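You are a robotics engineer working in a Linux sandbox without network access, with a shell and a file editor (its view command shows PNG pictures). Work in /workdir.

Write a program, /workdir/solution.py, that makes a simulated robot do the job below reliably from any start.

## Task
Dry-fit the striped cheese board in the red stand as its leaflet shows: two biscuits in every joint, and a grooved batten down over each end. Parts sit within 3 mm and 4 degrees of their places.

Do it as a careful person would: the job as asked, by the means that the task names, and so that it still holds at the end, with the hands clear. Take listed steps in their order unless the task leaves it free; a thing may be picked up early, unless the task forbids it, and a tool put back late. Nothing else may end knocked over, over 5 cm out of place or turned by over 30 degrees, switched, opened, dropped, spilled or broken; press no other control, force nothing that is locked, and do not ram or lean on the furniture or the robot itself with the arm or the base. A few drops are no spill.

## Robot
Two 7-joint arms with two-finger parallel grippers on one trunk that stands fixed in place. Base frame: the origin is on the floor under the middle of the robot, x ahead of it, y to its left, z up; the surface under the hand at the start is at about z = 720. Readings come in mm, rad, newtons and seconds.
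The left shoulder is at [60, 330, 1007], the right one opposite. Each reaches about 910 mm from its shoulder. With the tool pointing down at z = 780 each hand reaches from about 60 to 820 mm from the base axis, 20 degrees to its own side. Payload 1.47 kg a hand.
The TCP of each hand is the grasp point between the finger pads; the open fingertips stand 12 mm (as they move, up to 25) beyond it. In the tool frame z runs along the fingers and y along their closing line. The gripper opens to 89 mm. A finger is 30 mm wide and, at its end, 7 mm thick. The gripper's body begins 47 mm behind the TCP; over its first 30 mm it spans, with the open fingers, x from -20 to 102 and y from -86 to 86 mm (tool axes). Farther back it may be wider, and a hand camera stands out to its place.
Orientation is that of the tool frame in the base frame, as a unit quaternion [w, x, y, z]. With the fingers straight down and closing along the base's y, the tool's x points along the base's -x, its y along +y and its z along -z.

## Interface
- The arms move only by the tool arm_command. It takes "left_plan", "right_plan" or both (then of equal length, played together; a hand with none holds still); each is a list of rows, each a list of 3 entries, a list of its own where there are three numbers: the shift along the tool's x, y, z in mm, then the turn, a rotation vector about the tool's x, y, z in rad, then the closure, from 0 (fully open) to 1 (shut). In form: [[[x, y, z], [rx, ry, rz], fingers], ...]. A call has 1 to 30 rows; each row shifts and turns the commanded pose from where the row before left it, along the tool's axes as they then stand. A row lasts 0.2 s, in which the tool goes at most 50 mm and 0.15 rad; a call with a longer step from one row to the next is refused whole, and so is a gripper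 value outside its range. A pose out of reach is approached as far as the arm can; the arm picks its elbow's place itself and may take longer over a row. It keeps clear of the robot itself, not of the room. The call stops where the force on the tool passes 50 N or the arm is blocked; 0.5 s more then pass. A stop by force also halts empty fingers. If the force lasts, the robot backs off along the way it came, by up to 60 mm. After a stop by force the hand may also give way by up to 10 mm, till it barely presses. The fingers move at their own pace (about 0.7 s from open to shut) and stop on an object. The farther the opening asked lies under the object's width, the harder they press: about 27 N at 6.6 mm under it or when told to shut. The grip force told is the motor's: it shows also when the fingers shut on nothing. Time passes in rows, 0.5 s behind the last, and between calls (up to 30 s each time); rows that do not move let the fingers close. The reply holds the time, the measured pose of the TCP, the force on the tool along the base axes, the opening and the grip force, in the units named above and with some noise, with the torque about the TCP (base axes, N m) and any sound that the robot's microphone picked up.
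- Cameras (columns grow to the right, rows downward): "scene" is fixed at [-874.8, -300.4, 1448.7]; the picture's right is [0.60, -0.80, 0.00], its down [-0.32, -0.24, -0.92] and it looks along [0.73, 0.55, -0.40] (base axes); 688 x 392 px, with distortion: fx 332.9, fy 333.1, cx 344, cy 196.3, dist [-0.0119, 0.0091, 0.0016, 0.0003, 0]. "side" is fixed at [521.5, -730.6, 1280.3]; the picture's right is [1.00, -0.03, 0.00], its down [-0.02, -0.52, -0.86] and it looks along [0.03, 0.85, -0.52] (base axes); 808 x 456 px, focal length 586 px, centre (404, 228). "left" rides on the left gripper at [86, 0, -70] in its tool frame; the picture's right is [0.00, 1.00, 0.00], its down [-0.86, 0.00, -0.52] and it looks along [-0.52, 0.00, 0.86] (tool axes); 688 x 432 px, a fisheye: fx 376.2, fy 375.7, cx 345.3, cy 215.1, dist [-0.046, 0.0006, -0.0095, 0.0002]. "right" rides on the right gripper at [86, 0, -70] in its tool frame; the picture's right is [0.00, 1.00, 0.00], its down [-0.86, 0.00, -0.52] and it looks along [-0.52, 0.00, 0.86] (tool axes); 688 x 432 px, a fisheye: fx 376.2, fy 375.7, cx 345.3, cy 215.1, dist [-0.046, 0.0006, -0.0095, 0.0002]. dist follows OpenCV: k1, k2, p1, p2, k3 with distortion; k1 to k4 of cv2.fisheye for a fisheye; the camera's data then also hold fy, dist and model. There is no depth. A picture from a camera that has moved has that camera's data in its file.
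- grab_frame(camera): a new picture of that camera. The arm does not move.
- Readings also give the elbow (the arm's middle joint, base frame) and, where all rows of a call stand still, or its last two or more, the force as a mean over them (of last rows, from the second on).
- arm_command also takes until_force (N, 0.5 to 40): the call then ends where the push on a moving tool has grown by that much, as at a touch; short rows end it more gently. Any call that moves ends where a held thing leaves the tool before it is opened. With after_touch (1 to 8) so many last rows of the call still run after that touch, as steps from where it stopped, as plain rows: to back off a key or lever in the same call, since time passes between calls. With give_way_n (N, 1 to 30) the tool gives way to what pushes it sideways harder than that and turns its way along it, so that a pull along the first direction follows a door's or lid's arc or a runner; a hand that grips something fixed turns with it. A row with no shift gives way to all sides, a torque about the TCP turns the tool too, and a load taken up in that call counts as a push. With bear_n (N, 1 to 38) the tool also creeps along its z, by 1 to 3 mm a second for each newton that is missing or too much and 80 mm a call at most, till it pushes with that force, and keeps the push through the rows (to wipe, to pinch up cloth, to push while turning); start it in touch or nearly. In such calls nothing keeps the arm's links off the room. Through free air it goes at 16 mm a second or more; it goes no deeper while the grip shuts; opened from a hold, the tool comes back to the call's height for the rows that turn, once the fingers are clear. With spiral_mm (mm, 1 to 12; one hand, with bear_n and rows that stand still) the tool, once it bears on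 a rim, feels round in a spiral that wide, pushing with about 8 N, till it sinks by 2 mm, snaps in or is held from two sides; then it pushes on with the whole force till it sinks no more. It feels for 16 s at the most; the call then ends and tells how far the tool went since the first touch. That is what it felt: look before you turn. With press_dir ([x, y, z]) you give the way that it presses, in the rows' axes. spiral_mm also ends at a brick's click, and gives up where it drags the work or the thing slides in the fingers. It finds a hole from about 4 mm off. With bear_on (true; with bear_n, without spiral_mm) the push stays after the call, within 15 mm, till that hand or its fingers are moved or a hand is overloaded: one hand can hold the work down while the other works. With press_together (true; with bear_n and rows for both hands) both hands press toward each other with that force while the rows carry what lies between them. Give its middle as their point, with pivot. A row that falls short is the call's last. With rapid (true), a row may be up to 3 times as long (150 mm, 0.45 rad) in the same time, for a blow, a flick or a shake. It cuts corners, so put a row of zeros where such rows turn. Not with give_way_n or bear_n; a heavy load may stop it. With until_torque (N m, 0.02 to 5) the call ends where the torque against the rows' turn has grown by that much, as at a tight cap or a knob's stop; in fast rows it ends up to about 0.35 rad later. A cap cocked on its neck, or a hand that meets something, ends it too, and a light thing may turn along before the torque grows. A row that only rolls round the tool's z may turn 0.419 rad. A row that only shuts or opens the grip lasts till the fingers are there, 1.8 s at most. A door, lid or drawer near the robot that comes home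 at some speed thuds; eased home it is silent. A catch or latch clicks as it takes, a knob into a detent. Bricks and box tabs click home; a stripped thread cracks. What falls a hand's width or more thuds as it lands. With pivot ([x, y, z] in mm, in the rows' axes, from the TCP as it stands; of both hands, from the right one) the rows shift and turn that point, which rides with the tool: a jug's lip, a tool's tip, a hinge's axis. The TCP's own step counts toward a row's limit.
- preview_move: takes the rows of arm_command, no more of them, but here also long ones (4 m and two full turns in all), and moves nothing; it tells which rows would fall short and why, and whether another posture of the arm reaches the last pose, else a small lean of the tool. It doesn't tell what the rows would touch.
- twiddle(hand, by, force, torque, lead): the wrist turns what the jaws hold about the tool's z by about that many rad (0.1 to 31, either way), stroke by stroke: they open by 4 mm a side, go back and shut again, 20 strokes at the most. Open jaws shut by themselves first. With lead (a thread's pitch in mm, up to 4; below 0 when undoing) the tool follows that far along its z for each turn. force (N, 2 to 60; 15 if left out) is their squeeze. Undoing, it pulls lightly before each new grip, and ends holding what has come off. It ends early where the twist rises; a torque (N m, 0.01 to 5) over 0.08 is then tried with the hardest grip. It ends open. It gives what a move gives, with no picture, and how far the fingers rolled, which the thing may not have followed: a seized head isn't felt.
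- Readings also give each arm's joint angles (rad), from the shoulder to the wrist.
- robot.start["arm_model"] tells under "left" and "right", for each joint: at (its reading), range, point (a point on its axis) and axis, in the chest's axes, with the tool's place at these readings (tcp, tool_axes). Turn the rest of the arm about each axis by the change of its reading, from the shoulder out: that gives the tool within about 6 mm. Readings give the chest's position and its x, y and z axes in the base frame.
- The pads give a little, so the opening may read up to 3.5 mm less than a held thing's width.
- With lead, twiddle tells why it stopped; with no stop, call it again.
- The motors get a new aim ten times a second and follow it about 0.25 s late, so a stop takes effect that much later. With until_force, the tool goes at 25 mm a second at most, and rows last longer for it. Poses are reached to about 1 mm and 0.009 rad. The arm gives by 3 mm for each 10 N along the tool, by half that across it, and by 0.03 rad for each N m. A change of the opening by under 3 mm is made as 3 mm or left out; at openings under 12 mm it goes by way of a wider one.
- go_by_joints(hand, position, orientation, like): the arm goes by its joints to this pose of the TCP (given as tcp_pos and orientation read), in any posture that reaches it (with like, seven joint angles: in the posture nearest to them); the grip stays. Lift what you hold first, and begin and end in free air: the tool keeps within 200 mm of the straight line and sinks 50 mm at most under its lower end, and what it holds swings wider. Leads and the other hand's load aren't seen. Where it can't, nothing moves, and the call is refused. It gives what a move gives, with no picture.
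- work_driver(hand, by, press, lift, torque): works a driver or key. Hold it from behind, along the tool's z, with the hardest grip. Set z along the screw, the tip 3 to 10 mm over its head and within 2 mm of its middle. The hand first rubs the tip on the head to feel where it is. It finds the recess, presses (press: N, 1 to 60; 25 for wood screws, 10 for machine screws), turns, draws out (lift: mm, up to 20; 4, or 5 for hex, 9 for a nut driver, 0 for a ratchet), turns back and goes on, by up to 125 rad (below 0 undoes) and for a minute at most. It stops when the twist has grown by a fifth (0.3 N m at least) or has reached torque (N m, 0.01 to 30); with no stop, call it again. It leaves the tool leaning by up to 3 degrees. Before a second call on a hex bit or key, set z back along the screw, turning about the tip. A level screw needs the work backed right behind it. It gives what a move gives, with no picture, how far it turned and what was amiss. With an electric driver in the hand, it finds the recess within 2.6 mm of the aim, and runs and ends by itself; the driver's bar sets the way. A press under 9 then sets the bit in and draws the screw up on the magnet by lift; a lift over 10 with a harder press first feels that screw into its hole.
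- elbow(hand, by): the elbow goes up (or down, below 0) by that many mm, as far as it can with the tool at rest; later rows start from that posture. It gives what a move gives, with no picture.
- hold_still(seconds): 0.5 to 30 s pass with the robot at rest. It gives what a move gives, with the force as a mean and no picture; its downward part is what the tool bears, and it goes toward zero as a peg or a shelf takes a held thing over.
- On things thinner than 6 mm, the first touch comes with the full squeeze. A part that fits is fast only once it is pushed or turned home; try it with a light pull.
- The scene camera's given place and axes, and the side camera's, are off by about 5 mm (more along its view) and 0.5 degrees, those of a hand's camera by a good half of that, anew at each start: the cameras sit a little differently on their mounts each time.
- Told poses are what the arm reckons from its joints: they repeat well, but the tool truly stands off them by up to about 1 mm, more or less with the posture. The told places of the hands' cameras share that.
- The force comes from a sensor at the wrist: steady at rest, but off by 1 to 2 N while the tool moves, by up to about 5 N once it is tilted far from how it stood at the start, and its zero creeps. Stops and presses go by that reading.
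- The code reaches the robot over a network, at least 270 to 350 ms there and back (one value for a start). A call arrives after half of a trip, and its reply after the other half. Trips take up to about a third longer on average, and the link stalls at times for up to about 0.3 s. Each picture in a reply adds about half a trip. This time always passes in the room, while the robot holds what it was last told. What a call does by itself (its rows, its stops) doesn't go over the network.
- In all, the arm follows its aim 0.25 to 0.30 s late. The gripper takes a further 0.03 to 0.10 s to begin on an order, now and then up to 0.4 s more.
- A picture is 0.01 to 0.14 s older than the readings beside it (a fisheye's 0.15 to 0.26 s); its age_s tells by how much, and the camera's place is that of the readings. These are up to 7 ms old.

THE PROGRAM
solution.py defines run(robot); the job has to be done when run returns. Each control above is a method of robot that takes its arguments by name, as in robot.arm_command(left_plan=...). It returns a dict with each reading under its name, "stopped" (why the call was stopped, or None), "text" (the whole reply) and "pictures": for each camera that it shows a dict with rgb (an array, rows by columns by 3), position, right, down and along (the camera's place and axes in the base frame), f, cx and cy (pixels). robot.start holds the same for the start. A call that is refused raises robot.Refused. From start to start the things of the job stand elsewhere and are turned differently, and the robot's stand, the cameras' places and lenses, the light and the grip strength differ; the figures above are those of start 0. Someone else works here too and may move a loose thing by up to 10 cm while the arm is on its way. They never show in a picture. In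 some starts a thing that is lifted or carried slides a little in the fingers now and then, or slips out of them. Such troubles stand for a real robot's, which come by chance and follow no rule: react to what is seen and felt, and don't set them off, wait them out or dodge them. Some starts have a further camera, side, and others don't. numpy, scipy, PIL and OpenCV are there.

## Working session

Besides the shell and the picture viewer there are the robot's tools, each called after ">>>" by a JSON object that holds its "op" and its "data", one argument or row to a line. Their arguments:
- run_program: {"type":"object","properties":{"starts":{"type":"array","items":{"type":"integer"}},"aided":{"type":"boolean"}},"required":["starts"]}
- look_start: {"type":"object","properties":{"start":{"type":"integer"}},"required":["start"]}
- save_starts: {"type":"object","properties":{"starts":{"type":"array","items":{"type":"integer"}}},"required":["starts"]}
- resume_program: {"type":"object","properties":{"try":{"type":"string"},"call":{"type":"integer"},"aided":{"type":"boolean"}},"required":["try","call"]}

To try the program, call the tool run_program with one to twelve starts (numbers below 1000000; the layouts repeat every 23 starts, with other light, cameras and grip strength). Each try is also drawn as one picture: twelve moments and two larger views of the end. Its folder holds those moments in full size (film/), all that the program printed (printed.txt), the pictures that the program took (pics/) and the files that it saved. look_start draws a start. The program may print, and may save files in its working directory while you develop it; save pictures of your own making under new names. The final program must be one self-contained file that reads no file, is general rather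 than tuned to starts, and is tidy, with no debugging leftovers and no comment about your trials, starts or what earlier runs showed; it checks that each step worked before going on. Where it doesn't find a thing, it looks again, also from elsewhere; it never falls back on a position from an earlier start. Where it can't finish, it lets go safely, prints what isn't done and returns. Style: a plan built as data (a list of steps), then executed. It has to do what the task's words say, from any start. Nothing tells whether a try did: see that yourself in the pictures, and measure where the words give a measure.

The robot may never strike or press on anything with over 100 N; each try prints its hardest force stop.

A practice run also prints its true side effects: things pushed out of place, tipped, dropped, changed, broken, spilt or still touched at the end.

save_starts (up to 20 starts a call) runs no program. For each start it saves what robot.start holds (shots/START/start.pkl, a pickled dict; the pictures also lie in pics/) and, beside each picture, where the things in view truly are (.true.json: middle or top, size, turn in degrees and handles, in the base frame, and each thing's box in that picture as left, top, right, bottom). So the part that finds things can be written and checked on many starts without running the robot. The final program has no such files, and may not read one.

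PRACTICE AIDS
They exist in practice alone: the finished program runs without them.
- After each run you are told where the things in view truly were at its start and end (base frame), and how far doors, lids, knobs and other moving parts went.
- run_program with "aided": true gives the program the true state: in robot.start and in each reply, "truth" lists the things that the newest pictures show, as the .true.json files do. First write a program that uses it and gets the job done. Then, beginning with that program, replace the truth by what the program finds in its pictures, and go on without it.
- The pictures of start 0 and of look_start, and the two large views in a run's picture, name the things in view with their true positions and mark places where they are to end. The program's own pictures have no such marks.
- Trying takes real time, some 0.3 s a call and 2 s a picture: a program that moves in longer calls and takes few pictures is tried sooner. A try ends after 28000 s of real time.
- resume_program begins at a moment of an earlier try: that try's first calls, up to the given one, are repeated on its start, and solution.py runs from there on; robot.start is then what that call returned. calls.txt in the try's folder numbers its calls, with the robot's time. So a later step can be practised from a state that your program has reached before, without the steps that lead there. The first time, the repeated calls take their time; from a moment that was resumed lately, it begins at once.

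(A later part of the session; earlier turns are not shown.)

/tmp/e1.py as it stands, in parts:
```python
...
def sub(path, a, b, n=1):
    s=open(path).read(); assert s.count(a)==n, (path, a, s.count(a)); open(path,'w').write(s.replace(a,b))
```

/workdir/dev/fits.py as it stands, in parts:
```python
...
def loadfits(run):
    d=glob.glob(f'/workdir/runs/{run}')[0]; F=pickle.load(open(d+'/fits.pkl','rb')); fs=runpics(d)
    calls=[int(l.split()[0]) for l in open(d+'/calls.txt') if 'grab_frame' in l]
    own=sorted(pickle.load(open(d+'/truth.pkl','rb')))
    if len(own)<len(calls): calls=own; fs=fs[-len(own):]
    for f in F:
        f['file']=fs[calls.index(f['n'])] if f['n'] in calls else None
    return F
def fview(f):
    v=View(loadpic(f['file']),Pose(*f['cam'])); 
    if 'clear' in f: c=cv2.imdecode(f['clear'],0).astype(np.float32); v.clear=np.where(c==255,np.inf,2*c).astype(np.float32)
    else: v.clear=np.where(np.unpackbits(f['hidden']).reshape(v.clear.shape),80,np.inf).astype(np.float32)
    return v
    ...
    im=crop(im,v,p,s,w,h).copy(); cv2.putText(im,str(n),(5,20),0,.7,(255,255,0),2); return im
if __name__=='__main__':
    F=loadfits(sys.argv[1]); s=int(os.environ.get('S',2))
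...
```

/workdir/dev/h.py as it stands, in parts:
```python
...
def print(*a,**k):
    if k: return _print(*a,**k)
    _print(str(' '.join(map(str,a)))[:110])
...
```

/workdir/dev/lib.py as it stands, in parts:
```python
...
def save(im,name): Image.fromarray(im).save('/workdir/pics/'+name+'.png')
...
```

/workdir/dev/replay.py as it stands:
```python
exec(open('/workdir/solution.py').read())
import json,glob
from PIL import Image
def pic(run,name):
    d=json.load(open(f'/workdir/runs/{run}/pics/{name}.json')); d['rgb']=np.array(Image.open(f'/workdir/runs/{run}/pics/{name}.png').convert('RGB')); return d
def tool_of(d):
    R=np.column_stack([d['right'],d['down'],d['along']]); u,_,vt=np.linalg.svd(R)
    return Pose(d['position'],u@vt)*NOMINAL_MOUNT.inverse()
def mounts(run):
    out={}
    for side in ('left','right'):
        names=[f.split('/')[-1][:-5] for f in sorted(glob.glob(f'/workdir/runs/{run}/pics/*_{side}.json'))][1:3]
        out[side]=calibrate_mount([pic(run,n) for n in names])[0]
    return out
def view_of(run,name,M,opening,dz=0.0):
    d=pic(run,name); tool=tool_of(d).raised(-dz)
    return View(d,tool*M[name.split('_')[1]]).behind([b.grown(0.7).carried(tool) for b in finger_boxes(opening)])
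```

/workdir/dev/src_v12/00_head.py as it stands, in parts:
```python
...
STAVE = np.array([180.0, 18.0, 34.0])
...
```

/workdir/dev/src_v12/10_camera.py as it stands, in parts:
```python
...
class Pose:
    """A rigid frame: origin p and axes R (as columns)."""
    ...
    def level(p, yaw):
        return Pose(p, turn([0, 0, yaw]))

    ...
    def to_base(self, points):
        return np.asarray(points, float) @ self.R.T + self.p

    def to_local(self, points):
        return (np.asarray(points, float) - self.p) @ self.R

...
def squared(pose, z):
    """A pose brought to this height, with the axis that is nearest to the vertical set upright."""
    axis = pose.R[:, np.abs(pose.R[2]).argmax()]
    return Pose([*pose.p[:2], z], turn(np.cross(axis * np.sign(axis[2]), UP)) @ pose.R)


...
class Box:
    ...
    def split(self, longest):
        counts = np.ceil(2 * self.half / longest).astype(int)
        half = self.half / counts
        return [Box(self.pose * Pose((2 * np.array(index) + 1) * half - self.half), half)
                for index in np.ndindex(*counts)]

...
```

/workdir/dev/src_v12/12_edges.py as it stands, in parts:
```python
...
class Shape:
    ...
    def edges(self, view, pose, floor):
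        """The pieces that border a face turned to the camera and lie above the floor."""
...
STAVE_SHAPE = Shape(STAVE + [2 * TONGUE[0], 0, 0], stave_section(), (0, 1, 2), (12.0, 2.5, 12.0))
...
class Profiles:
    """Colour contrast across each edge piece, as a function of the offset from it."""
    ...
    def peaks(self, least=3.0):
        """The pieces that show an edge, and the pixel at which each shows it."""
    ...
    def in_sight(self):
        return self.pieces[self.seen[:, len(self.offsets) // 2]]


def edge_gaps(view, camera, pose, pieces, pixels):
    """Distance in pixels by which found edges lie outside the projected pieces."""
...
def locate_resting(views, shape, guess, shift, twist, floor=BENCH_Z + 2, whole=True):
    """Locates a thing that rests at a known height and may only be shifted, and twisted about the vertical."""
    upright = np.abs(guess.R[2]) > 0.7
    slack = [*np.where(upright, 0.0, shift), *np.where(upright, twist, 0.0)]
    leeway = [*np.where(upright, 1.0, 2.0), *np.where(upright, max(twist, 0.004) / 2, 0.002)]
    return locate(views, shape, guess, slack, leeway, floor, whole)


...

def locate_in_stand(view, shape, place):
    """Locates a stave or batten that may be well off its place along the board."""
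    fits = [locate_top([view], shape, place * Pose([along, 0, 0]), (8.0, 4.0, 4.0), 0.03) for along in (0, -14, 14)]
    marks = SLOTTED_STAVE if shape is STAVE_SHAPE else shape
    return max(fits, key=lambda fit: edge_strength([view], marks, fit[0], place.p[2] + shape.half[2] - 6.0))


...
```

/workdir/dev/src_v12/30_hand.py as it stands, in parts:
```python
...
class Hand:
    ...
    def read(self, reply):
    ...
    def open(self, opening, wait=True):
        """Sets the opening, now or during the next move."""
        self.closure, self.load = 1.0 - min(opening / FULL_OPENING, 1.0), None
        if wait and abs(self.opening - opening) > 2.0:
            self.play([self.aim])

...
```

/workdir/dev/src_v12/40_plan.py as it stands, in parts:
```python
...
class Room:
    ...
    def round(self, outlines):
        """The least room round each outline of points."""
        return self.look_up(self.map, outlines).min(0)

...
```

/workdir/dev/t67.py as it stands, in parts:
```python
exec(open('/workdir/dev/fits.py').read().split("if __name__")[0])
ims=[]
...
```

>>> {"op": "run_program", "data": {
  "starts": [108,109,110,112,113,114,115,116,117,118,123,134]
}}

```text
start 108: the program ran to its end; ended at 614 s after 311 calls; force stops 0; side effects: none; picture: runs/038_start108/film.png
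truly, at the start (base frame, mm): tongued walnut stave middle [652.0, 370.0, 737.0], turned 2.0 degrees; tongued maple stave middle [795.0, 466.0, 737.0], turned 10.0 degrees; tongued cherry stave middle [663.0, 219.0, 737.0], turned -117.0 degrees; tongued maple stave middle [558.0, 215.0, 737.0], turned -101.0 degrees; tongued walnut stave middle [685.0, 407.0, 737.0], turned 0.0 degrees; oval beech biscuit middle [549.0, -96.0, 737.0], turned -90.0 degrees; oval beech biscuit middle [593.0, -96.0, 737.0], turned -90.0 degrees; oval beech biscuit middle [637.0, -96.0, 737.0], turned -90.0 degrees; oval beech biscuit middle [681.0, -96.0, 737.0], turned -90.0 degrees; oval beech biscuit middle [549.0, -184.0, 737.0], turned -90.0 degrees; oval beech biscuit middle [593.0, -184.0, 737.0], turned -90.0 degrees; oval beech biscuit middle [637.0, -184.0, 737.0], turned -90.0 degrees; oval beech biscuit middle [681.0, -184.0, 737.0], turned -90.0 degrees; grooved oak batten middle [730.0, -210.0, 811.0], turned -90.0 degrees; grooved oak batten middle [800.0, -210.0, 811.0], turned -90.0 degrees
truly, at the end (base frame, mm): tongued walnut stave middle [725.0, 100.0, 745.0], turned -90.0 degrees; tongued maple stave middle [726.0, 100.0, 779.0], turned -90.0 degrees; tongued cherry stave middle [726.0, 100.0, 813.0], turned 90.0 degrees; tongued maple stave middle [726.0, 100.0, 847.0], turned -90.0 degrees; tongued walnut stave middle [726.0, 100.0, 881.0], turned -90.0 degrees; oval beech biscuit middle [725.0, 53.0, 863.0], turned -90.0 degrees; oval beech biscuit middle [725.0, 53.0, 829.0], turned -90.0 degrees; oval beech biscuit middle [726.0, 53.0, 795.0], turned -90.0 degrees; oval beech biscuit middle [725.0, 53.0, 761.0], turned -90.0 degrees; oval beech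 biscuit middle [726.0, 149.0, 863.0], turned -90.0 degrees; oval beech biscuit middle [725.0, 147.0, 761.0], turned -90.0 degrees; grooved oak batten middle [725.0, -3.0, 813.0], turned -90.0 degrees; grooved oak batten middle [726.0, 203.0, 813.0], turned 90.0 degrees; brown mailer left inner wall middle [625.0, -504.0, 721.0], turned to 0.0 degrees (shut 90.0, open 0.0); brown mailer left wall top middle [625.0, -530.0, 721.0], turned to -0.0 degrees (shut 90.0, open 0.0); brown mailer left front ear middle [551.0, -563.0, 721.0], turned to -0.0 degrees (shut 90.0, open 0.0)
truly, parts that move: brown mailer left inner wall turns from 90 (shut) to 0 (open) degrees: 0 at the start, 0 to 0 on the way, 0 at the end; brown mailer left wall top turns from 90 (shut) to 0 (open) degrees: -0 at the start, -0 to -0 on the way, -0 at the end; brown mailer left front ear turns from 90 (shut) to 0 (open) degrees: -0 at the start, -0 to -0 on the way, -0 at the end
The board is dry-fitted.

start 109: the program ran to its end; ended at 1055 s after 469 calls; force stops 0; side effects: none; picture: runs/038_start109/film.png
truly, at the start (base frame, mm): 
truly, at the end (base frame, mm): 
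fit stave 4, the maple stave: the maple stave is not seen in its place
fit stave 4, the maple stave: the fallen maple stave is not to be seen clearly
fit stave 4, the maple stave: the fallen maple stave is not to be seen clearly
fit stave 4, the maple stave: the right hand met something on its way down to the maple stave
fit stave 4, the maple stave: no maple stave is to be seen
fit stave 4, the maple stave: no maple stave is to be seen
fit stave 4, the maple stave: no maple stave is to be seen
fit stave 4, the maple stave: no maple stave is to be seen
fit stave 4, the maple stave: no maple stave is to be seen
fit stave 4, the maple stave: no maple stave is to be seen
fit stave 4, the maple stave: no maple stave is to be seen
fit stave 4, the maple stave: no maple stave is to be seen
Not done: fit stave 4, the maple stave; fit left biscuit of joint 4; fit right biscuit of joint 4; fit stave 5, the plain walnut stave; fit right batten; fit left batten; look the battens over; take the hands away

start 110: the program ran to its end; ended at 609 s after 322 calls; force stops 0; side effects: none; picture: runs/038_start110/film.png
truly, at the start (base frame, mm): 
truly, at the end (base frame, mm): tongued walnut stave middle [725.0, 0.0, 745.0], turned -90.0 degrees; tongued maple stave middle [725.0, 0.0, 779.0], turned -90.0 degrees; tongued cherry stave middle [725.0, 0.0, 813.0], turned -90.0 degrees; tongued maple stave middle [725.0, -1.0, 847.0], turned 90.0 degrees; tongued walnut stave middle [725.0, -1.0, 881.0], turned -90.0 degrees; oval beech biscuit middle [725.0, 47.0, 863.0], turned -90.0 degrees; oval beech biscuit middle [725.0, 48.0, 829.0], turned -90.0 degrees; oval beech biscuit middle [725.0, 48.0, 795.0], turned -90.0 degrees; oval beech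 biscuit middle [725.0, -49.0, 761.0], turned 90.0 degrees; oval beech biscuit middle [725.0, -49.0, 863.0], turned -90.0 degrees; oval beech biscuit middle [725.0, -49.0, 829.0], turned -90.0 degrees; oval beech biscuit middle [725.0, -49.0, 795.0], turned -90.0 degrees; oval beech biscuit middle [725.0, 48.0, 761.0], turned 90.0 degrees; grooved oak batten middle [725.0, -104.0, 813.0], turned -90.0 degrees; grooved oak batten middle [725.0, 104.0, 813.0], turned 90.0 degrees; brown mailer left inner wall middle [625.0, -604.0, 721.0], turned to 0.0 degrees (shut 90.0, open 0.0)
truly, parts that move: brown mailer left inner wall turns from 90 (shut) to 0 (open) degrees: 0 at the start, 0 to 0 on the way, 0 at the end
The board is dry-fitted.

start 112: the program ran to its end; ended at 647 s after 332 calls; force stops 0; side effects: none; picture: runs/038_start112/film.png
truly, at the start (base frame, mm): 
truly, at the end (base frame, mm): tongued walnut stave middle [725.0, 51.0, 745.0], turned 90.0 degrees; tongued maple stave middle [725.0, 51.0, 779.0], turned 90.0 degrees; tongued cherry stave middle [725.0, 51.0, 813.0], turned -90.0 degrees; tongued maple stave middle [725.0, 51.0, 847.0], turned -90.0 degrees; tongued walnut stave middle [725.0, 51.0, 881.0], turned -90.0 degrees; oval beech biscuit middle [725.0, 3.0, 863.0], turned -90.0 degrees; oval beech biscuit middle [725.0, 3.0, 829.0], turned -90.0 degrees; oval beech biscuit middle [725.0, 3.0, 795.0], turned -90.0 degrees; oval beech biscuit middle [725.0, 3.0, 761.0], turned -90.0 degrees; oval beech biscuit middle [725.0, 99.0, 863.0], turned -90.0 degrees; oval beech biscuit middle [725.0, 99.0, 829.0], turned -90.0 degrees; oval beech biscuit middle [725.0, 98.0, 795.0], turned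 -90.0 degrees; oval beech biscuit middle [725.0, 99.0, 761.0], turned 90.0 degrees; grooved oak batten middle [725.0, -52.0, 813.0], turned -90.0 degrees; grooved oak batten middle [725.0, 154.0, 813.0], turned 89.0 degrees; brown mailer left inner wall middle [625.0, -554.0, 721.0], turned to 0.0 degrees (shut 90.0, open 0.0)
truly, parts that move: brown mailer left inner wall turns from 90 (shut) to 0 (open) degrees: 0 at the start, 0 to 0 on the way, 0 at the end
fit stave 1, the slotted walnut stave: the slotted walnut stave has left the left hand
The board is dry-fitted.

start 113: the program ran to its end; ended at 720 s after 367 calls; force stops 0; side effects: none; picture: runs/038_start113/film.png
truly, at the start (base frame, mm): tongued walnut stave middle [599.0, 275.0, 737.0], turned -30.0 degrees; tongued maple stave middle [736.0, 398.0, 737.0], turned -4.0 degrees; tongued cherry stave middle [814.0, 10.0, 737.0], turned 62.0 degrees; tongued maple stave middle [600.0, 104.0, 737.0], turned -130.0 degrees; tongued walnut stave middle [685.0, 357.0, 737.0], turned 0.0 degrees; oval beech biscuit middle [549.0, -146.0, 737.0], turned -90.0 degrees; oval beech biscuit middle [593.0, -146.0, 737.0], turned -90.0 degrees; oval beech biscuit middle [637.0, -146.0, 737.0], turned -90.0 degrees; oval beech biscuit middle [681.0, -146.0, 737.0], turned -90.0 degrees; oval beech biscuit middle [549.0, -234.0, 737.0], turned -90.0 degrees; oval beech biscuit middle [593.0, -234.0, 737.0], turned -90.0 degrees; oval beech biscuit middle [637.0, -234.0, 737.0], turned -90.0 degrees; oval beech biscuit middle [681.0, -234.0, 737.0], turned -90.0 degrees; grooved oak batten middle [730.0, -260.0, 811.0], turned -90.0 degrees; grooved oak batten middle [800.0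, -260.0, 811.0], turned -90.0 degrees
truly, at the end (base frame, mm): tongued walnut stave middle [725.0, 50.0, 745.0], turned -90.0 degrees; tongued maple stave middle [725.0, 50.0, 779.0], turned -90.0 degrees; tongued cherry stave middle [725.0, 50.0, 813.0], turned 90.0 degrees; tongued maple stave middle [725.0, 50.0, 847.0], turned -90.0 degrees; tongued walnut stave middle [725.0, 50.0, 881.0], turned -90.0 degrees; oval beech biscuit middle [725.0, 99.0, 863.0], turned -90.0 degrees; oval beech biscuit middle [725.0, 2.0, 829.0], turned -90.0 degrees; oval beech biscuit middle [725.0, 2.0, 795.0], turned -90.0 degrees; oval beech biscuit middle [725.0, 2.0, 761.0], turned -90.0 degrees; oval beech biscuit middle [725.0, 1.0, 864.0], turned -90.0 degrees; oval beech biscuit middle [726.0, 99.0, 829.0], turned -90.0 degrees; oval beech biscuit middle [726.0, 99.0, 795.0], turned -90.0 degrees; oval beech biscuit middle [725.0, 98.0, 761.0], turned 90.0 degrees; grooved oak batten middle [725.0, -53.0, 813.0], turned -90.0 degrees; grooved oak batten middle [725.0, 153.0, 813.0], turned 90.0 degrees; brown mailer left inner wall middle [625.0, -554.0, 721.0], turned to 0.0 degrees (shut 90.0, open 0.0)
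truly, parts that move: brown mailer left inner wall turns from 90 (shut) to 0 (open) degrees: 0 at the start, 0 to 0 on the way, 0 at the end
fit left biscuit of joint 4: the biscuit has left the left hand
The board is dry-fitted.

start 114: the program ran to its end; ended at 634 s after 323 calls; force stops 0; side effects: none; picture: runs/038_start114/film.png
truly, at the start (base frame, mm): tongued walnut stave middle [698.0, 172.0, 737.0], turned -1.0 degrees; tongued maple stave middle [754.0, 305.0, 737.0], turned 5.0 degrees; tongued cherry stave middle [803.0, -142.0, 737.0], turned 103.0 degrees; tongued maple stave middle [646.0, 118.0, 737.0], turned -172.0 degrees; tongued walnut stave middle [603.0, 231.0, 737.0], turned -14.0 degrees; oval beech biscuit middle [549.0, -246.0, 737.0], turned -90.0 degrees; oval beech biscuit middle [593.0, -246.0, 737.0], turned -90.0 degrees; oval beech biscuit middle [637.0, -246.0, 737.0], turned -90.0 degrees; oval beech biscuit middle [681.0, -246.0, 737.0], turned -90.0 degrees; oval beech biscuit middle [549.0, -334.0, 737.0], turned -90.0 degrees; oval beech biscuit middle [593.0, -334.0, 737.0], turned -90.0 degrees; oval beech biscuit middle [637.0, -334.0, 737.0], turned -90.0 degrees; oval beech biscuit middle [681.0, -334.0, 737.0], turned -90.0 degrees; grooved oak batten middle [730.0, -360.0, 811.0], turned -90.0 degrees; grooved oak batten middle [800.0, -360.0, 811.0], turned -90.0 degrees
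truly, at the end (base frame, mm): tongued walnut stave middle [725.0, -51.0, 745.0], turned -90.0 degrees; tongued maple stave middle [725.0, -51.0, 779.0], turned -90.0 degrees; tongued cherry stave middle [725.0, -51.0, 813.0], turned 90.0 degrees; tongued maple stave middle [725.0, -51.0, 847.0], turned -90.0 degrees; tongued walnut stave middle [725.0, -51.0, 881.0], turned -90.0 degrees; oval beech biscuit middle [725.0, -3.0, 863.0], turned -90.0 degrees; oval beech biscuit middle [724.0, -99.0, 829.0], turned -90.0 degrees; oval beech biscuit middle [725.0, -99.0, 863.0], turned -90.0 degrees; oval beech biscuit middle [725.0, -3.0, 829.0], turned -90.0 degrees; oval beech biscuit middle [725.0, -3.0, 795.0], turned -90.0 degrees; oval beech biscuit middle [725.0, -3.0, 761.0], turned 90.0 degrees; grooved oak batten middle [725.0, -154.0, 813.0], turned -90.0 degrees; grooved oak batten middle [725.0, 53.0, 813.0], turned 89.0 degrees; brown mailer left inner wall middle [625.0, -654.0, 721.0], turned to 0.0 degrees (shut 90.0, open 0.0); brown mailer left wall top middle [625.0, -680.0, 721.0], turned to -0.0 degrees (shut 90.0, open 0.0); brown mailer left outer wall middle [625.0, -707.0, 721.0], turned to -0.0 degrees (shut 90.0, open 0.0)
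truly, parts that move: brown mailer left inner wall turns from 90 (shut) to 0 (open) degrees: 0 at the start, 0 to 0 on the way, 0 at the end; brown mailer left wall top turns from 90 (shut) to 0 (open) degrees: -0 at the start, -0 to -0 on the way, -0 at the end; brown mailer left outer wall turns from 90 (shut) to 0 (open) degrees: -0 at the start, -0 to -0 on the way, -0 at the end
The board is dry-fitted.

start 115: the program ran to its end; ended at 631 s after 319 calls; force stops 0; side effects: none; picture: runs/038_start115/film.png
truly, at the start (base frame, mm): 
truly, at the end (base frame, mm): tongued walnut stave middle [725.0, 50.0, 745.0], turned -90.0 degrees; tongued maple stave middle [725.0, 49.0, 847.0], turned 90.0 degrees; tongued cherry stave middle [725.0, 49.0, 813.0], turned -90.0 degrees; tongued maple stave middle [725.0, 49.0, 779.0], turned -90.0 degrees; tongued walnut stave middle [725.0, 49.0, 881.0], turned -90.0 degrees; grooved oak batten middle [725.0, -54.0, 813.0], turned -90.0 degrees; grooved oak batten middle [726.0, 153.0, 813.0], turned 89.0 degrees; brown mailer left inner wall middle [625.0, -554.0, 721.0], turned to 0.0 degrees (shut 90.0, open 0.0); brown mailer left wall top middle [625.0, -580.0, 721.0], turned to -0.0 degrees (shut 90.0, open 0.0); brown mailer left outer wall middle [625.0, -607.0, 721.0], turned to -0.0 degrees (shut 90.0, open 0.0); brown mailer left front ear middle [551.0, -613.0, 721.0], turned to -0.0 degrees (shut 90.0, open 0.0); brown mailer left back ear middle [699.0, -613.0, 721.0], turned to 0.0 degrees (shut 90.0, open 0.0); brown mailer left lid wing middle [776.0, -626.0, 721.0], turned to 0.0 degrees (shut 90.0, open 0.0); brown mailer front wall middle [550.0, -720.0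, 721.0], turned to 0.0 degrees (shut 90.0, open 0.0); brown mailer middle [625.0, -720.0, 721.0], turned -90.0 degrees; brown mailer back wall middle [701.0, -720.0, 721.0], turned to -0.0 degrees (shut 90.0, open 0.0)
truly, parts that move: brown mailer left inner wall turns from 90 (shut) to 0 (open) degrees: 0 at the start, 0 to 0 on the way, 0 at the end; brown mailer left wall top turns from 90 (shut) to 0 (open) degrees: -0 at the start, -0 to -0 on the way, -0 at the end; brown mailer left outer wall turns from 90 (shut) to 0 (open) degrees: -0 at the start, -0 to -0 on the way, -0 at the end; brown mailer left front ear turns from 90 (shut) to 0 (open) degrees: -0 at the start, -0 to -0 on the way, -0 at the end; brown mailer left back ear turns from 90 (shut) to 0 (open) degrees: 0 at the start, 0 to 0 on the way, 0 at the end; brown mailer left lid wing turns from 90 (shut) to 0 (open) degrees: 0 at the start, 0 to 0 on the way, 0 at the end; brown mailer front wall turns from 90 (shut) to 0 (open) degrees: 0 at the start, 0 to 0 on the way, 0 at the end; brown mailer back wall turns from 90 (shut) to 0 (open) degrees: -0 at the start, -0 to -0 on the way, -0 at the end
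The board is dry-fitted.

start 116: the program ran to its end; ended at 909 s after 463 calls; force stops 0; side effects: none; picture: runs/038_start116/film.png
truly, at the start (base frame, mm): tongued walnut stave middle [799.0, 2.0, 737.0], turned 96.0 degrees; tongued maple stave middle [618.0, 210.0, 737.0], turned 177.0 degrees; tongued cherry stave middle [594.0, -41.0, 737.0], turned -108.0 degrees; tongued maple stave middle [505.0, -53.0, 737.0], turned -95.0 degrees; tongued walnut stave middle [764.0, 288.0, 737.0], turned 12.0 degrees; oval beech biscuit middle [549.0, -246.0, 737.0], turned -90.0 degrees; oval beech biscuit middle [593.0, -246.0, 737.0], turned -90.0 degrees; oval beech biscuit middle [637.0, -246.0, 737.0], turned -90.0 degrees; oval beech biscuit middle [681.0, -246.0, 737.0], turned -90.0 degrees; oval beech biscuit middle [549.0, -334.0, 737.0], turned -90.0 degrees; oval beech biscuit middle [593.0, -334.0, 737.0], turned -90.0 degrees; oval beech biscuit middle [637.0, -334.0, 737.0], turned -90.0 degrees; oval beech biscuit middle [681.0, -334.0, 737.0], turned -90.0 degrees; grooved oak batten middle [730.0, -360.0, 811.0], turned -90.0 degrees; grooved oak batten middle [800.0, -360.0, 811.0], turned -90.0 degrees; brown mailer left inner wall middle [625.0, -654.0, 721.0], turned to 0.0 degrees (shut 90.0, open 0.0)
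truly, at the end (base frame, mm): tongued walnut stave middle [725.0, -49.0, 745.0], turned 90.0 degrees; tongued maple stave middle [725.0, -50.0, 779.0], turned 90.0 degrees; tongued cherry stave middle [725.0, -50.0, 813.0], turned -90.0 degrees; tongued maple stave middle [725.0, -51.0, 847.0], turned -90.0 degrees; tongued walnut stave middle [725.0, -51.0, 881.0], turned -90.0 degrees; oval beech biscuit middle [726.0, -3.0, 863.0], turned -90.0 degrees; oval beech biscuit middle [725.0, -100.0, 864.0], turned -91.0 degrees; oval beech biscuit middle [725.0, -98.0, 829.0], turned -90.0 degrees; oval beech biscuit middle [725.0, -98.0, 795.0], turned -90.0 degrees; oval beech biscuit middle [725.0, -99.0, 762.0], turned 90.0 degrees; grooved oak batten middle [725.0, -154.0, 813.0], turned -89.0 degrees; grooved oak batten middle [725.0, 54.0, 813.0], turned 90.0 degrees; brown mailer left inner wall middle [625.0, -654.0, 721.0], turned to 0.0 degrees (shut 90.0, open 0.0); brown mailer left wall top middle [625.0, -680.0, 721.0], turned to -0.0 degrees (shut 90.0, open 0.0); brown mailer left outer wall middle [625.0, -707.0, 721.0], turned to -0.0 degrees (shut 90.0, open 0.0); brown mailer left front ear middle [551.0, -713.0, 721.0], turned to -0.0 degrees (shut 90.0, open 0.0)
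truly, parts that move: brown mailer left inner wall turns from 90 (shut) to 0 (open) degrees: 0 at the start, 0 to 0 on the way, 0 at the end; brown mailer left wall top turns from 90 (shut) to 0 (open) degrees: -0 at the start, -0 to -0 on the way, -0 at the end; brown mailer left outer wall turns from 90 (shut) to 0 (open) degrees: -0 at the start, -0 to -0 on the way, -0 at the end; brown mailer left front ear turns from 90 (shut) to 0 (open) degrees: -0 at the start, -0 to -0 on the way, -0 at the end
fit right batten: the batten does not go in
The board is dry-fitted.

start 117: the program ran to its end; ended at 589 s after 301 calls; force stops 0; side effects: none; picture: runs/038_start117/film.png
truly, at the start (base frame, mm): tongued walnut stave middle [573.0, 128.0, 737.0], turned -39.0 degrees; tongued maple stave middle [609.0, 459.0, 737.0], turned 2.0 degrees; tongued cherry stave middle [609.0, 309.0, 737.0], turned -176.0 degrees; tongued maple stave middle [811.0, 144.0, 737.0], turned -62.0 degrees; tongued walnut stave middle [698.0, 386.0, 737.0], turned 19.0 degrees; oval beech biscuit middle [549.0, -96.0, 737.0], turned -90.0 degrees; oval beech biscuit middle [593.0, -96.0, 737.0], turned -90.0 degrees; oval beech biscuit middle [637.0, -96.0, 737.0], turned -90.0 degrees; oval beech biscuit middle [681.0, -96.0, 737.0], turned -90.0 degrees; oval beech biscuit middle [549.0, -184.0, 737.0], turned -90.0 degrees; oval beech biscuit middle [593.0, -184.0, 737.0], turned -90.0 degrees; oval beech biscuit middle [637.0, -184.0, 737.0], turned -90.0 degrees; oval beech biscuit middle [681.0, -184.0, 737.0], turned -90.0 degrees; grooved oak batten middle [730.0, -210.0, 811.0], turned -90.0 degrees; grooved oak batten middle [800.0,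 -210.0, 811.0], turned -90.0 degrees; brown mailer left inner wall middle [625.0, -504.0, 721.0], turned to 0.0 degrees (shut 90.0, open 0.0)
truly, at the end (base frame, mm): tongued walnut stave middle [725.0, 100.0, 745.0], turned -90.0 degrees; tongued maple stave middle [725.0, 99.0, 847.0], turned -90.0 degrees; tongued cherry stave middle [725.0, 100.0, 813.0], turned 90.0 degrees; tongued maple stave middle [725.0, 100.0, 779.0], turned -90.0 degrees; tongued walnut stave middle [726.0, 99.0, 881.0], turned -90.0 degrees; grooved oak batten middle [725.0, -4.0, 813.0], turned -90.0 degrees; grooved oak batten middle [726.0, 204.0, 813.0], turned 89.0 degrees; brown mailer left inner wall middle [625.0, -504.0, 721.0], turned to 0.0 degrees (shut 90.0, open 0.0); brown mailer left wall top middle [625.0, -530.0, 721.0], turned to -0.0 degrees (shut 90.0, open 0.0); brown mailer left front ear middle [551.0, -563.0, 721.0], turned to -0.0 degrees (shut 90.0, open 0.0); brown mailer left outer wall middle [625.0, -557.0, 721.0], turned to -0.0 degrees (shut 90.0, open 0.0); brown mailer left back ear middle [699.0, -563.0, 721.0], turned to 0.0 degrees (shut 90.0, open 0.0); brown mailer front wall middle [550.0, -670.0, 721.0], turned to 0.0 degrees (shut 90.0, open 0.0); brown mailer middle [625.0, -670.0, 721.0], turned -90.0 degrees; brown mailer left lid wing middle [776.0, -576.0, 721.0], turned to 0.0 degrees (shut 90.0, open 0.0); brown mailer back wall middle [701.0, -670.0, 721.0], turned to -0.0 degrees (shut 90.0, open 0.0)
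truly, parts that move: brown mailer left inner wall turns from 90 (shut) to 0 (open) degrees: 0 at the start, 0 to 0 on the way, 0 at the end; brown mailer left wall top turns from 90 (shut) to 0 (open) degrees: -0 at the start, -0 to -0 on the way, -0 at the end; brown mailer left front ear turns from 90 (shut) to 0 (open) degrees: -0 at the start, -0 to -0 on the way, -0 at the end; brown mailer left outer wall turns from 90 (shut) to 0 (open) degrees: -0 at the start, -0 to -0 on the way, -0 at the end; brown mailer left back ear turns from 90 (shut) to 0 (open) degrees: 0 at the start, 0 to 0 on the way, 0 at the end; brown mailer front wall turns from 90 (shut) to 0 (open) degrees: 0 at the start, 0 to 0 on the way, 0 at the end; brown mailer left lid wing turns from 90 (shut) to 0 (open) degrees: 0 at the start, 0 to 0 on the way, 0 at the end; brown mailer back wall turns from 90 (shut) to 0 (open) degrees: -0 at the start, -0 to -0 on the way, -0 at the end
The board is dry-fitted.

start 118: the program ran to its end; ended at 632 s after 328 calls; force stops 0; side effects: none; picture: runs/038_start118/film.png
truly, at the start (base frame, mm): 
truly, at the end (base frame, mm): tongued walnut stave middle [725.0, -100.0, 745.0], turned -90.0 degrees; tongued maple stave middle [725.0, -100.0, 779.0], turned 90.0 degrees; tongued cherry stave middle [725.0, -101.0, 813.0], turned -90.0 degrees; tongued maple stave middle [725.0, -100.0, 847.0], turned 90.0 degrees; tongued walnut stave middle [725.0, -101.0, 881.0], turned -90.0 degrees; oval beech biscuit middle [725.0, -149.0, 795.0], turned -90.0 degrees; oval beech biscuit middle [725.0, -148.0, 761.0], turned 90.0 degrees; oval beech biscuit middle [725.0, -53.0, 863.0], turned -90.0 degrees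; oval beech biscuit middle [725.0, -53.0, 829.0], turned -90.0 degrees; oval beech biscuit middle [725.0, -53.0, 795.0], turned -90.0 degrees; oval beech biscuit middle [725.0, -51.0, 761.0], turned 90.0 degrees; grooved oak batten middle [725.0, -204.0, 813.0], turned -90.0 degrees; grooved oak batten middle [725.0, 3.0, 813.0], turned 90.0 degrees; brown mailer left inner wall middle [625.0, -704.0, 721.0], turned to 0.0 degrees (shut 90.0, open 0.0); brown mailer left wall top middle [625.0, -730.0, 721.0], turned to -0.0 degrees (shut 90.0, open 0.0); brown mailer left outer wall middle [625.0, -757.0, 721.0], turned to -0.0 degrees (shut 90.0, open 0.0)
truly, parts that move: brown mailer left inner wall turns from 90 (shut) to 0 (open) degrees: 0 at the start, 0 to 0 on the way, 0 at the end; brown mailer left wall top turns from 90 (shut) to 0 (open) degrees: -0 at the start, -0 to -0 on the way, -0 at the end; brown mailer left outer wall turns from 90 (shut) to 0 (open) degrees: -0 at the start, -0 to -0 on the way, -0 at the end
The board is dry-fitted.

start 123: the program ran to its end; ended at 639 s after 331 calls; force stops 0; side effects: none; picture: runs/038_start123/film.png
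truly, at the start (base frame, mm): tongued walnut stave middle [670.0, 268.0, 737.0], turned 3.0 degrees; tongued maple stave middle [590.0, 136.0, 737.0], turned 18.0 degrees; tongued cherry stave middle [584.0, -13.0, 737.0], turned -27.0 degrees; tongued maple stave middle [716.0, 211.0, 737.0], turned -7.0 degrees; tongued walnut stave middle [780.0, 353.0, 737.0], turned 1.0 degrees; oval beech biscuit middle [549.0, -196.0, 737.0], turned -90.0 degrees; oval beech biscuit middle [593.0, -196.0, 737.0], turned -90.0 degrees; oval beech biscuit middle [637.0, -196.0, 737.0], turned -90.0 degrees; oval beech biscuit middle [681.0, -196.0, 737.0], turned -90.0 degrees; oval beech biscuit middle [549.0, -284.0, 737.0], turned -90.0 degrees; oval beech biscuit middle [593.0, -284.0, 737.0], turned -90.0 degrees; oval beech biscuit middle [637.0, -284.0, 737.0], turned -90.0 degrees; oval beech biscuit middle [681.0, -284.0, 737.0], turned -90.0 degrees; grooved oak batten middle [730.0, -310.0, 811.0], turned -90.0 degrees; grooved oak batten middle [800.0, -310.0, 811.0], turned -90.0 degrees
truly, at the end (base frame, mm): tongued walnut stave middle [725.0, 1.0, 745.0], turned -90.0 degrees; tongued maple stave middle [725.0, 0.0, 847.0], turned -90.0 degrees; tongued cherry stave middle [725.0, 0.0, 813.0], turned -90.0 degrees; tongued maple stave middle [725.0, 0.0, 779.0], turned -90.0 degrees; tongued walnut stave middle [724.0, 0.0, 881.0], turned -90.0 degrees; oval beech biscuit middle [724.0, 48.0, 863.0], turned -90.0 degrees; oval beech biscuit middle [725.0, -48.0, 829.0], turned -90.0 degrees; oval beech biscuit middle [725.0, 48.0, 795.0], turned -90.0 degrees; oval beech biscuit middle [725.0, -47.0, 863.0], turned -90.0 degrees; oval beech biscuit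 middle [724.0, 47.0, 829.0], turned -90.0 degrees; oval beech biscuit middle [725.0, -48.0, 795.0], turned -90.0 degrees; oval beech biscuit middle [725.0, -48.0, 761.0], turned 90.0 degrees; grooved oak batten middle [725.0, -103.0, 813.0], turned -90.0 degrees; grooved oak batten middle [724.0, 104.0, 813.0], turned 90.0 degrees; brown mailer left inner wall middle [625.0, -604.0, 721.0], turned to 0.0 degrees (shut 90.0, open 0.0); brown mailer left wall top middle [625.0, -630.0, 721.0], turned to -0.0 degrees (shut 90.0, open 0.0)
truly, parts that move: brown mailer left inner wall turns from 90 (shut) to 0 (open) degrees: 0 at the start, 0 to 0 on the way, 0 at the end; brown mailer left wall top turns from 90 (shut) to 0 (open) degrees: -0 at the start, -0 to -0 on the way, -0 at the end
fit stave 5, the plain walnut stave: the plain walnut stave is not where it was seen
The board is dry-fitted.

start 134: the program ran to its end; ended at 733 s after 373 calls; force stops 0; side effects: none; picture: runs/038_start134/film.png
truly, at the start (base frame, mm): 
truly, at the end (base frame, mm): tongued walnut stave middle [775.0, 1.0, 745.0], turned -90.0 degrees; tongued maple stave middle [776.0, 0.0, 847.0], turned -90.0 degrees; tongued cherry stave middle [775.0, 0.0, 813.0], turned 90.0 degrees; tongued maple stave middle [775.0, 1.0, 779.0], turned 90.0 degrees; tongued walnut stave middle [775.0, 0.0, 881.0], turned -90.0 degrees; oval beech biscuit middle [775.0, 48.0, 863.0], turned -90.0 degrees; oval beech biscuit middle [775.0, 49.0, 829.0], turned -90.0 degrees; oval beech biscuit middle [775.0, 48.0, 761.0], turned -90.0 degrees; oval beech biscuit middle [775.0, -48.0, 795.0], turned 90.0 degrees; oval beech biscuit middle [776.0,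 -48.0, 863.0], turned -90.0 degrees; oval beech biscuit middle [775.0, 48.0, 795.0], turned -90.0 degrees; oval beech biscuit middle [776.0, -48.0, 829.0], turned -90.0 degrees; oval beech biscuit middle [775.0, -47.0, 761.0], turned 90.0 degrees; grooved oak batten middle [775.0, -103.0, 813.0], turned -90.0 degrees; grooved oak batten middle [775.0, 104.0, 813.0], turned 91.0 degrees; brown mailer left inner wall middle [675.0, -604.0, 721.0], turned to 0.0 degrees (shut 90.0, open 0.0)
truly, parts that move: brown mailer left inner wall turns from 90 (shut) to 0 (open) degrees: 0 at the start, 0 to 0 on the way, 0 at the end
fit left biscuit of joint 1: the biscuit is not where it was seen
The board is dry-fitted.
```

```bash
cd /workdir
cat > /tmp/r15.py <<'E'
exec(open('/workdir/dev/replay.py').read())
from PIL import ImageDraw
run='038_start109'
fs=[f.split('/')[-1][:-4] for f in sorted(glob.glob(f'/workdir/runs/{run}/pics/*.png'))]
sel=[n for n in fs if 195<int(n[:3])<345]
print(sel)
w,h=310,195
sel=sel[:35]
M=Image.new('RGB',(5*w,h*((len(sel)+4)//5)))
for i,n in enumerate(sel):
    t=Image.fromarray(pic(run,n)['rgb']).resize((w,h)); ImageDraw.Draw(t).text((2,2),n,fill='yellow'); M.paste(t,((i%5)*w,(i//5)*h))
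M.save('/workdir/pics/m.png')
E
python3 /tmp/r15.py
```

```text
['200_right', '209_right', '212_left', '214_left', '216_left', '219_left', '221_left', '223_left', '228_left', '237_left', '239_left', '241_left', '246_left', '248_left', '252_right', '254_right', '257_right', '259_right', '262_left', '264_left', '270_left', '275_left', '277_left', '280_left', '283_left', '285_left', '288_right', '290_right', '293_right', '295_right', '298_left', '300_left', '304_right', '306_right', '308_right', '310_right', '313_right', '315_right', '319_left', '321_left', '323_left', '325_left', '328_right', '330_right', '334_left', '336_left', '338_left', '340_left']
```

View /workdir/pics/m.png

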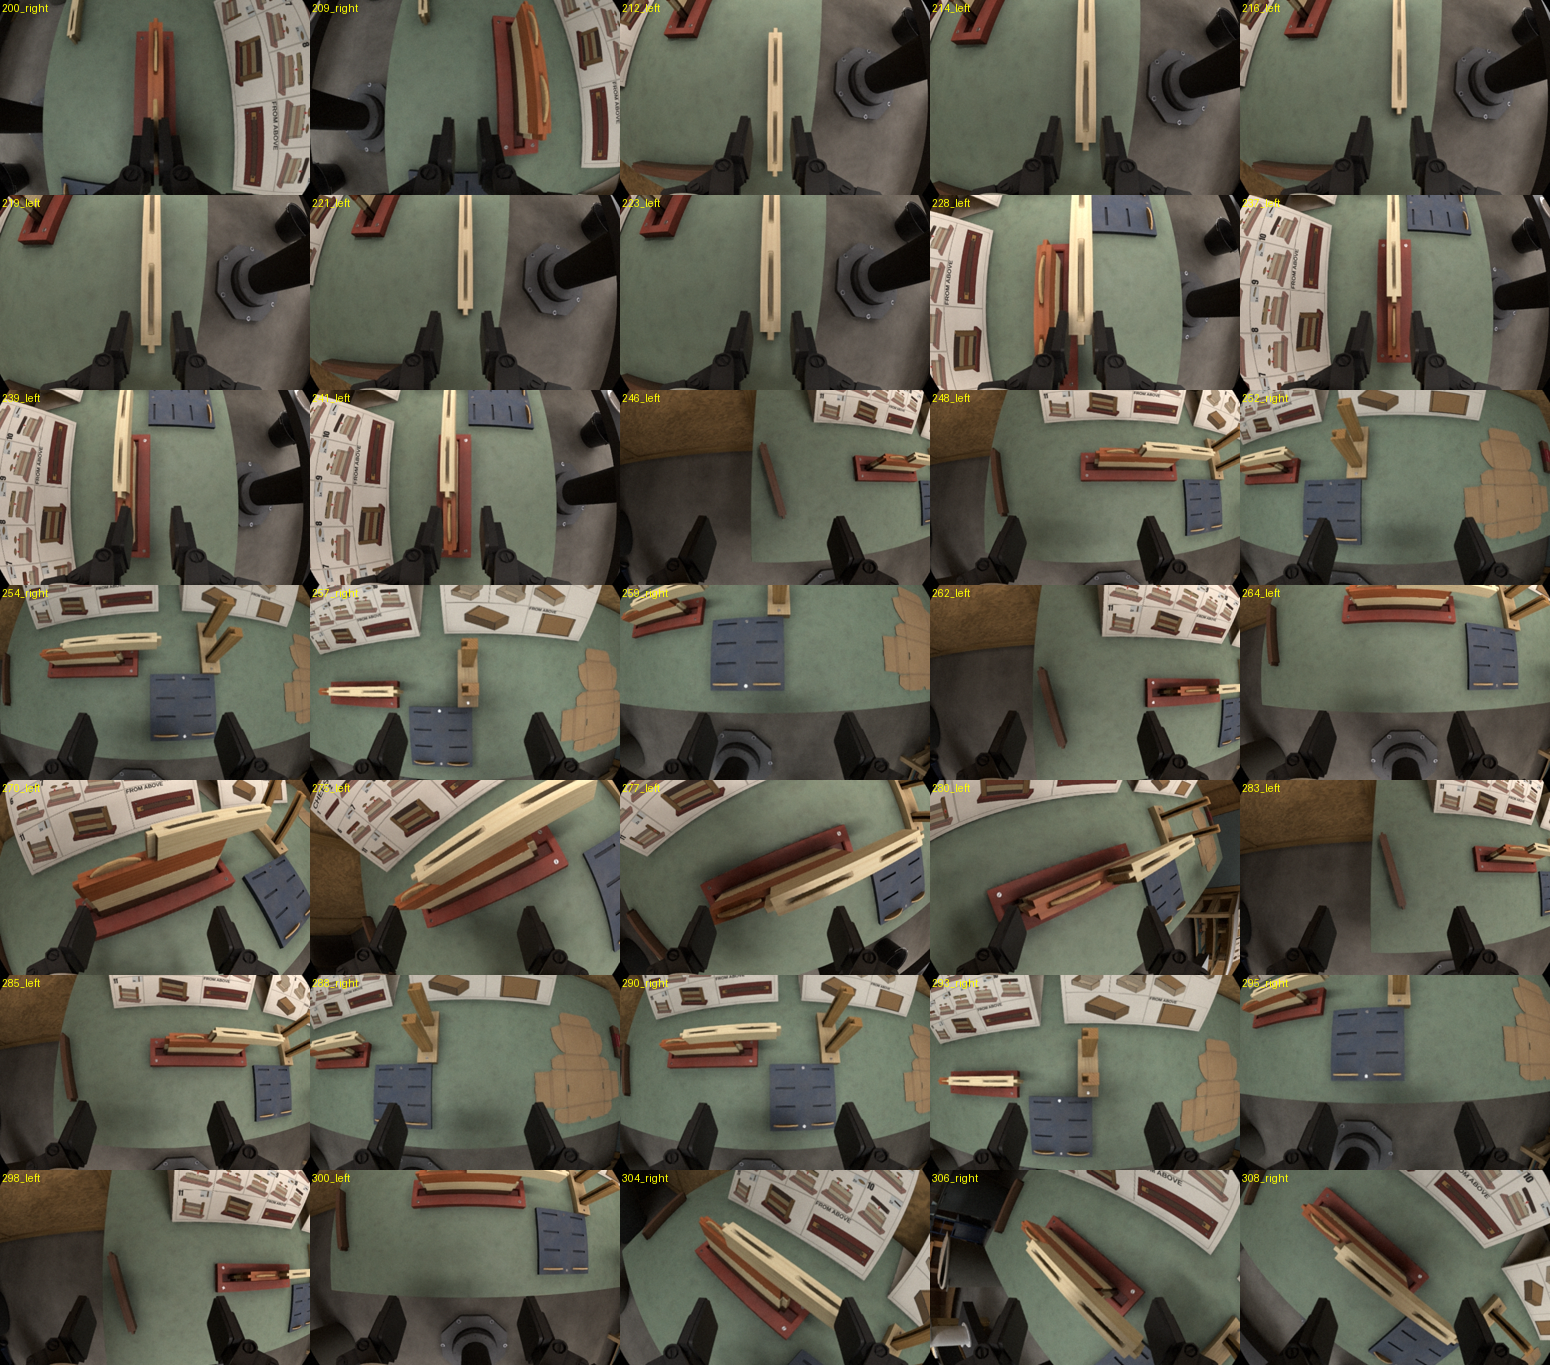

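```bash
cd /workdir; cat > /tmp/r16.py <<'E'
exec(open('/workdir/dev/replay.py').read())
def shares(v,shape,pose,floor):
    pcs=shape.edges(v,pose,floor); pr=Profiles(v,pose,pcs,0.9); p,px=pr.peaks(); m=p[np.abs(edge_gaps(v,v.camera,pose,p,px))<1.2]; s=pr.in_sight()
    f,t=(np.bincount(np.abs(x[:,1,0])>1e-6,minlength=2) for x in (m,s)); return f'{f[0]}/{t[0]} {f[1]}/{t[1]}'
run='038_start109'; M=mounts(run)
d=pic(run,'212_left'); t=tool_of(d); cam=t*M['left']; top=cam.to_base([0,0,205.]); yaw=math.atan2(t.R[1,2],t.R[0,2])
g=Pose.level([*top[:2],737],yaw); print(g.p,math.degrees(yaw))
for n in ['212_left','214_left','216_left','219_left','221_left','223_left']:
    v=view_of(run,n,M,30)
    if n[:3] in('212','216','221'):
        q,s=locate_resting([v],STAVE_SHAPE,g,(25,7,7),0.08,722); print(n,'look',g.to_local(q.p).round(1),round(s,2),shares(v,STAVE_SHAPE,q,722)); g=squared(q,737)
    else:
        for w in (True,False):
            q,s=locate_resting([v],STAVE_SHAPE,g,5.,0.04,722,whole=w); print(n,'  still',w,g.to_local(q.p).round(1),round(s,2),shares(v,STAVE_SHAPE,q,722))
E
python3 /tmp/r16.py
cat > /tmp/r17.py <<'E'
exec(open('/workdir/dev/fits.py').read().split("if __name__")[0])
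import sys
def shares(v,shape,pose,floor):
    pcs=shape.edges(v,pose,floor); pr=Profiles(v,pose,pcs,0.9); p,px=pr.peaks(); m=p[np.abs(edge_gaps(v,v.camera,pose,p,px))<1.2]; s=pr.in_sight()
    f,t=(np.bincount(np.abs(x[:,1,0])>1e-6,minlength=2) for x in (m,s)); return f,t
runs=[d.split('/')[-2] for d in sorted(glob.glob('/workdir/runs/03[0-6]_*/fits.pkl'))]
out=[]
for r in runs[int(sys.argv[1])::2]:
    try: F=loadfits(r)
    except Exception as e: continue
    for f in F:
        s=np.array(f['slack'],float)
        if f['file'] and f['shape']=='stave' and (np.allclose(s,[25,7,0,0,0,.08]) or np.allclose(s,[5,5,0,0,0,.04])):
            out.append(dict(run=r,n=f['n'],kind='look' if s[0]>10 else 'still',q=f['q'],d=Pose(*f['guess']).to_local(f['pose'][0]),sh=shares(fview(f),STAVE_SHAPE,Pose(*f['pose']),f['floor']),f={k:f[k] for k in('file','cam','clear','guess','pose','floor')}))
pickle.dump(out,open(f'/tmp/dl{sys.argv[1]}.pkl','wb'))
E
export OMP_NUM_THREADS=1; (python3 /tmp/r17.py 0 & python3 /tmp/r17.py 1; wait)
python3 - <<'E'
import pickle,numpy as np
D=pickle.load(open('/tmp/dl0.pkl','rb'))+pickle.load(open('/tmp/dl1.pkl','rb'))
for k in('look','still'):
    C=[d for d in D if d['kind']==k]; L=np.array([d['sh'][0][1]/max(1,d['sh'][1][1]) for d in C]); Q=np.array([d['q'] for d in C])
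    print(k,len(C),'q',np.percentile(Q,[2,5,10,25,50]).round(2),'len',np.percentile(L,[2,5,10,25,50]).round(2))
    for d,l in zip(C,L):
        if (d['q']<0.6 or l<0.75) and d['q']>0.3: print('  ',d['run'][:3],d['run'][9:],d['n'],round(d['q'],2),d['d'].round(0)[:2],d['sh'][0],d['sh'][1])
E
```

```text
[540.26831614 263.53469196 737.        ] -81.17287015349683
212_left look [-1.7  0.7 -0. ] 1.0 12/12 34/34
214_left   still True [ 2.6 -4.9  1.1] 0.33 2/6 21/28
214_left   still False [-0.  -4.9  1.1] 0.75 3/6 20/26
216_left look [ 7.4 -4.9 -0.4] 0.5 6/12 22/34
219_left   still True [-5.9 -0.1  0.8] 0.5 3/6 23/26
219_left   still False [-5.9 -0.1  0.8] 0.5 3/6 23/26
221_left look [-12.6  -0.4   0.7] 0.42 5/12 19/34
223_left   still True [0.6 0.2 0.7] 0.64 6/6 19/28
223_left   still False [0.6 0.2 0.7] 0.64 6/6 19/28
look 320 q [0.4  0.8  0.83 0.94 1.  ] len [0.91 0.94 0.97 0.97 1.  ]
   032 57 71 0.5 [-2.  0.] [ 6 34] [12 34]
   032 57 377 0.33 [-1. -0.] [ 4 34] [12 34]
   032 57 442 0.5 [-2.  0.] [ 6 34] [12 34]
   032 68 22 0.33 [-18.  -4.] [ 4 17] [12 34]
   036 91 266 0.33 [ 7. -2.] [ 4 19] [12 34]
still 313 q [0.67 0.67 0.67 0.67 0.83] len [0.89 0.92 0.93 0.96 1.  ]
   035 92 183 0.32 [ 2. -5.] [3 8] [ 6 28]
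   031 58 236 0.32 [ 0. -1.] [4 9] [ 6 28]
   032 68 20 0.5 [-1. -4.] [ 3 16] [ 6 28]
```

```bash
cd /workdir; python3 - <<'E'
exec(open('/tmp/e1.py').read())
sub('src/12_edges.py','''def locate_in_stand(view, shape, place):''','''def end_contrast(view, pose):
    """How much the plainer end of a stave at this pose stands out, compared with its sides."""
    pieces = STAVE_SHAPE.edges(view, pose, pose.p[2] + STAVE[2] / 2 - 6.0)
    profiles = Profiles(view, pose, pieces, 0.6)
    contrast, seen, along = profiles.contrast.max(1), profiles.seen.any(1), pieces[:, 0, 0] / (STAVE[0] / 2)
    sides, *ends = (np.median(contrast[seen & wanted]) if np.sum(seen & wanted) > 2 else 0.0
                    for wanted in (abs(along) < 0.99, np.isclose(along, 1), np.isclose(along, -1)))
    return max(ends) / (sides + 1.0)


def locate_in_stand(view, shape, place):''')
E
dev/build.sh
cat > /tmp/r18.py <<'E'
exec(open('/workdir/dev/fits.py').read().split("if __name__")[0])
import sys
D=pickle.load(open(f'/tmp/dl{sys.argv[1]}.pkl','rb')); rng=np.random.default_rng(0)
for d in D:
    f=d.pop('f'); v=fview(f); p=Pose(*f['pose']); d['e']=end_contrast(v,p); d['syn']=[]
    if d['q']>0.6:
        for sh in (rng.uniform(32,85),-rng.uniform(32,85),rng.uniform(88,100),-rng.uniform(88,100)):
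            g=squared(p,737)*Pose([sh,rng.uniform(-2,2),0])
            q,s=locate_resting([v],STAVE_SHAPE,g,(25,7,7) if d['kind']=='look' else 5.,.08 if d['kind']=='look' else .04,f['floor'])
            d['syn'].append((sh,s,end_contrast(v,q),np.linalg.norm((q.p-g.p)[:2]),np.linalg.norm((q.p-p.p)[:2])))
pickle.dump(D,open(f'/tmp/de{sys.argv[1]}.pkl','wb'))
E
export OMP_NUM_THREADS=1; (python3 /tmp/r18.py 0 & python3 /tmp/r18.py 1; wait)
python3 - <<'E'
import pickle,numpy as np
D=pickle.load(open('/tmp/de0.pkl','rb'))+pickle.load(open('/tmp/de1.pkl','rb'))
for k in('look','still'):
    C=[d for d in D if d['kind']==k and d['q']>0.45]; E=np.array([d['e'] for d in C]); print(k,len(C),'true',np.sort(E)[:8].round(2),np.percentile(E,[5,25,50]).round(2))
    S=np.array([s for d in C for s in d['syn'] if s[4]>5]); ok=(S[:,1]>0.45) if k=='look' else (S[:,1]>0.42)&(S[:,3]<4)
    print('  false',len(S),'accepted now',ok.sum(),'of them near 96:',(ok&(abs(S[:,0])>87)).sum(),'with e>',{t:(int((ok&(S[:,2]>t)).sum()),int((ok&(S[:,2]>t)&(abs(S[:,0])>87)).sum())) for t in(.2,.3,.4,.5)})
E
cat >> /tmp/r16.py <<'E'
g=Pose.level([*top[:2],737],yaw)
for n in ['212_left','214_left','216_left','219_left','221_left','223_left']:
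    v=view_of(run,n,M,30); look=n[:3] in('212','216','221')
    q,s=locate_resting([v],STAVE_SHAPE,g,(25,7,7) if look else 5.,0.08 if look else .04,722); print(n,round(end_contrast(v,q),2),end='; ')
    if look: g=squared(q,737)
E
python3 /tmp/r16.py | tail -1
```

```text
look 313 true [0.54 0.58 0.59 0.6  0.61 0.62 0.63 0.64] [0.68 0.81 0.95]
  false 1244 accepted now 450 of them near 96: 258 with e> {0.2: (101, 48), 0.3: (64, 22), 0.4: (37, 9), 0.5: (35, 9)}
still 308 true [0.32 0.54 0.6  0.61 0.62 0.64 0.67 0.68] [0.73 0.83 0.95]
  false 1228 accepted now 435 of them near 96: 270 with e> {0.2: (44, 26), 0.3: (15, 9), 0.4: (11, 8), 0.5: (7, 4)}
212_left 0.97; 214_left 0.02; 216_left 0.03; 219_left 0.04; 221_left 0.04; 223_left 0.05; 
```

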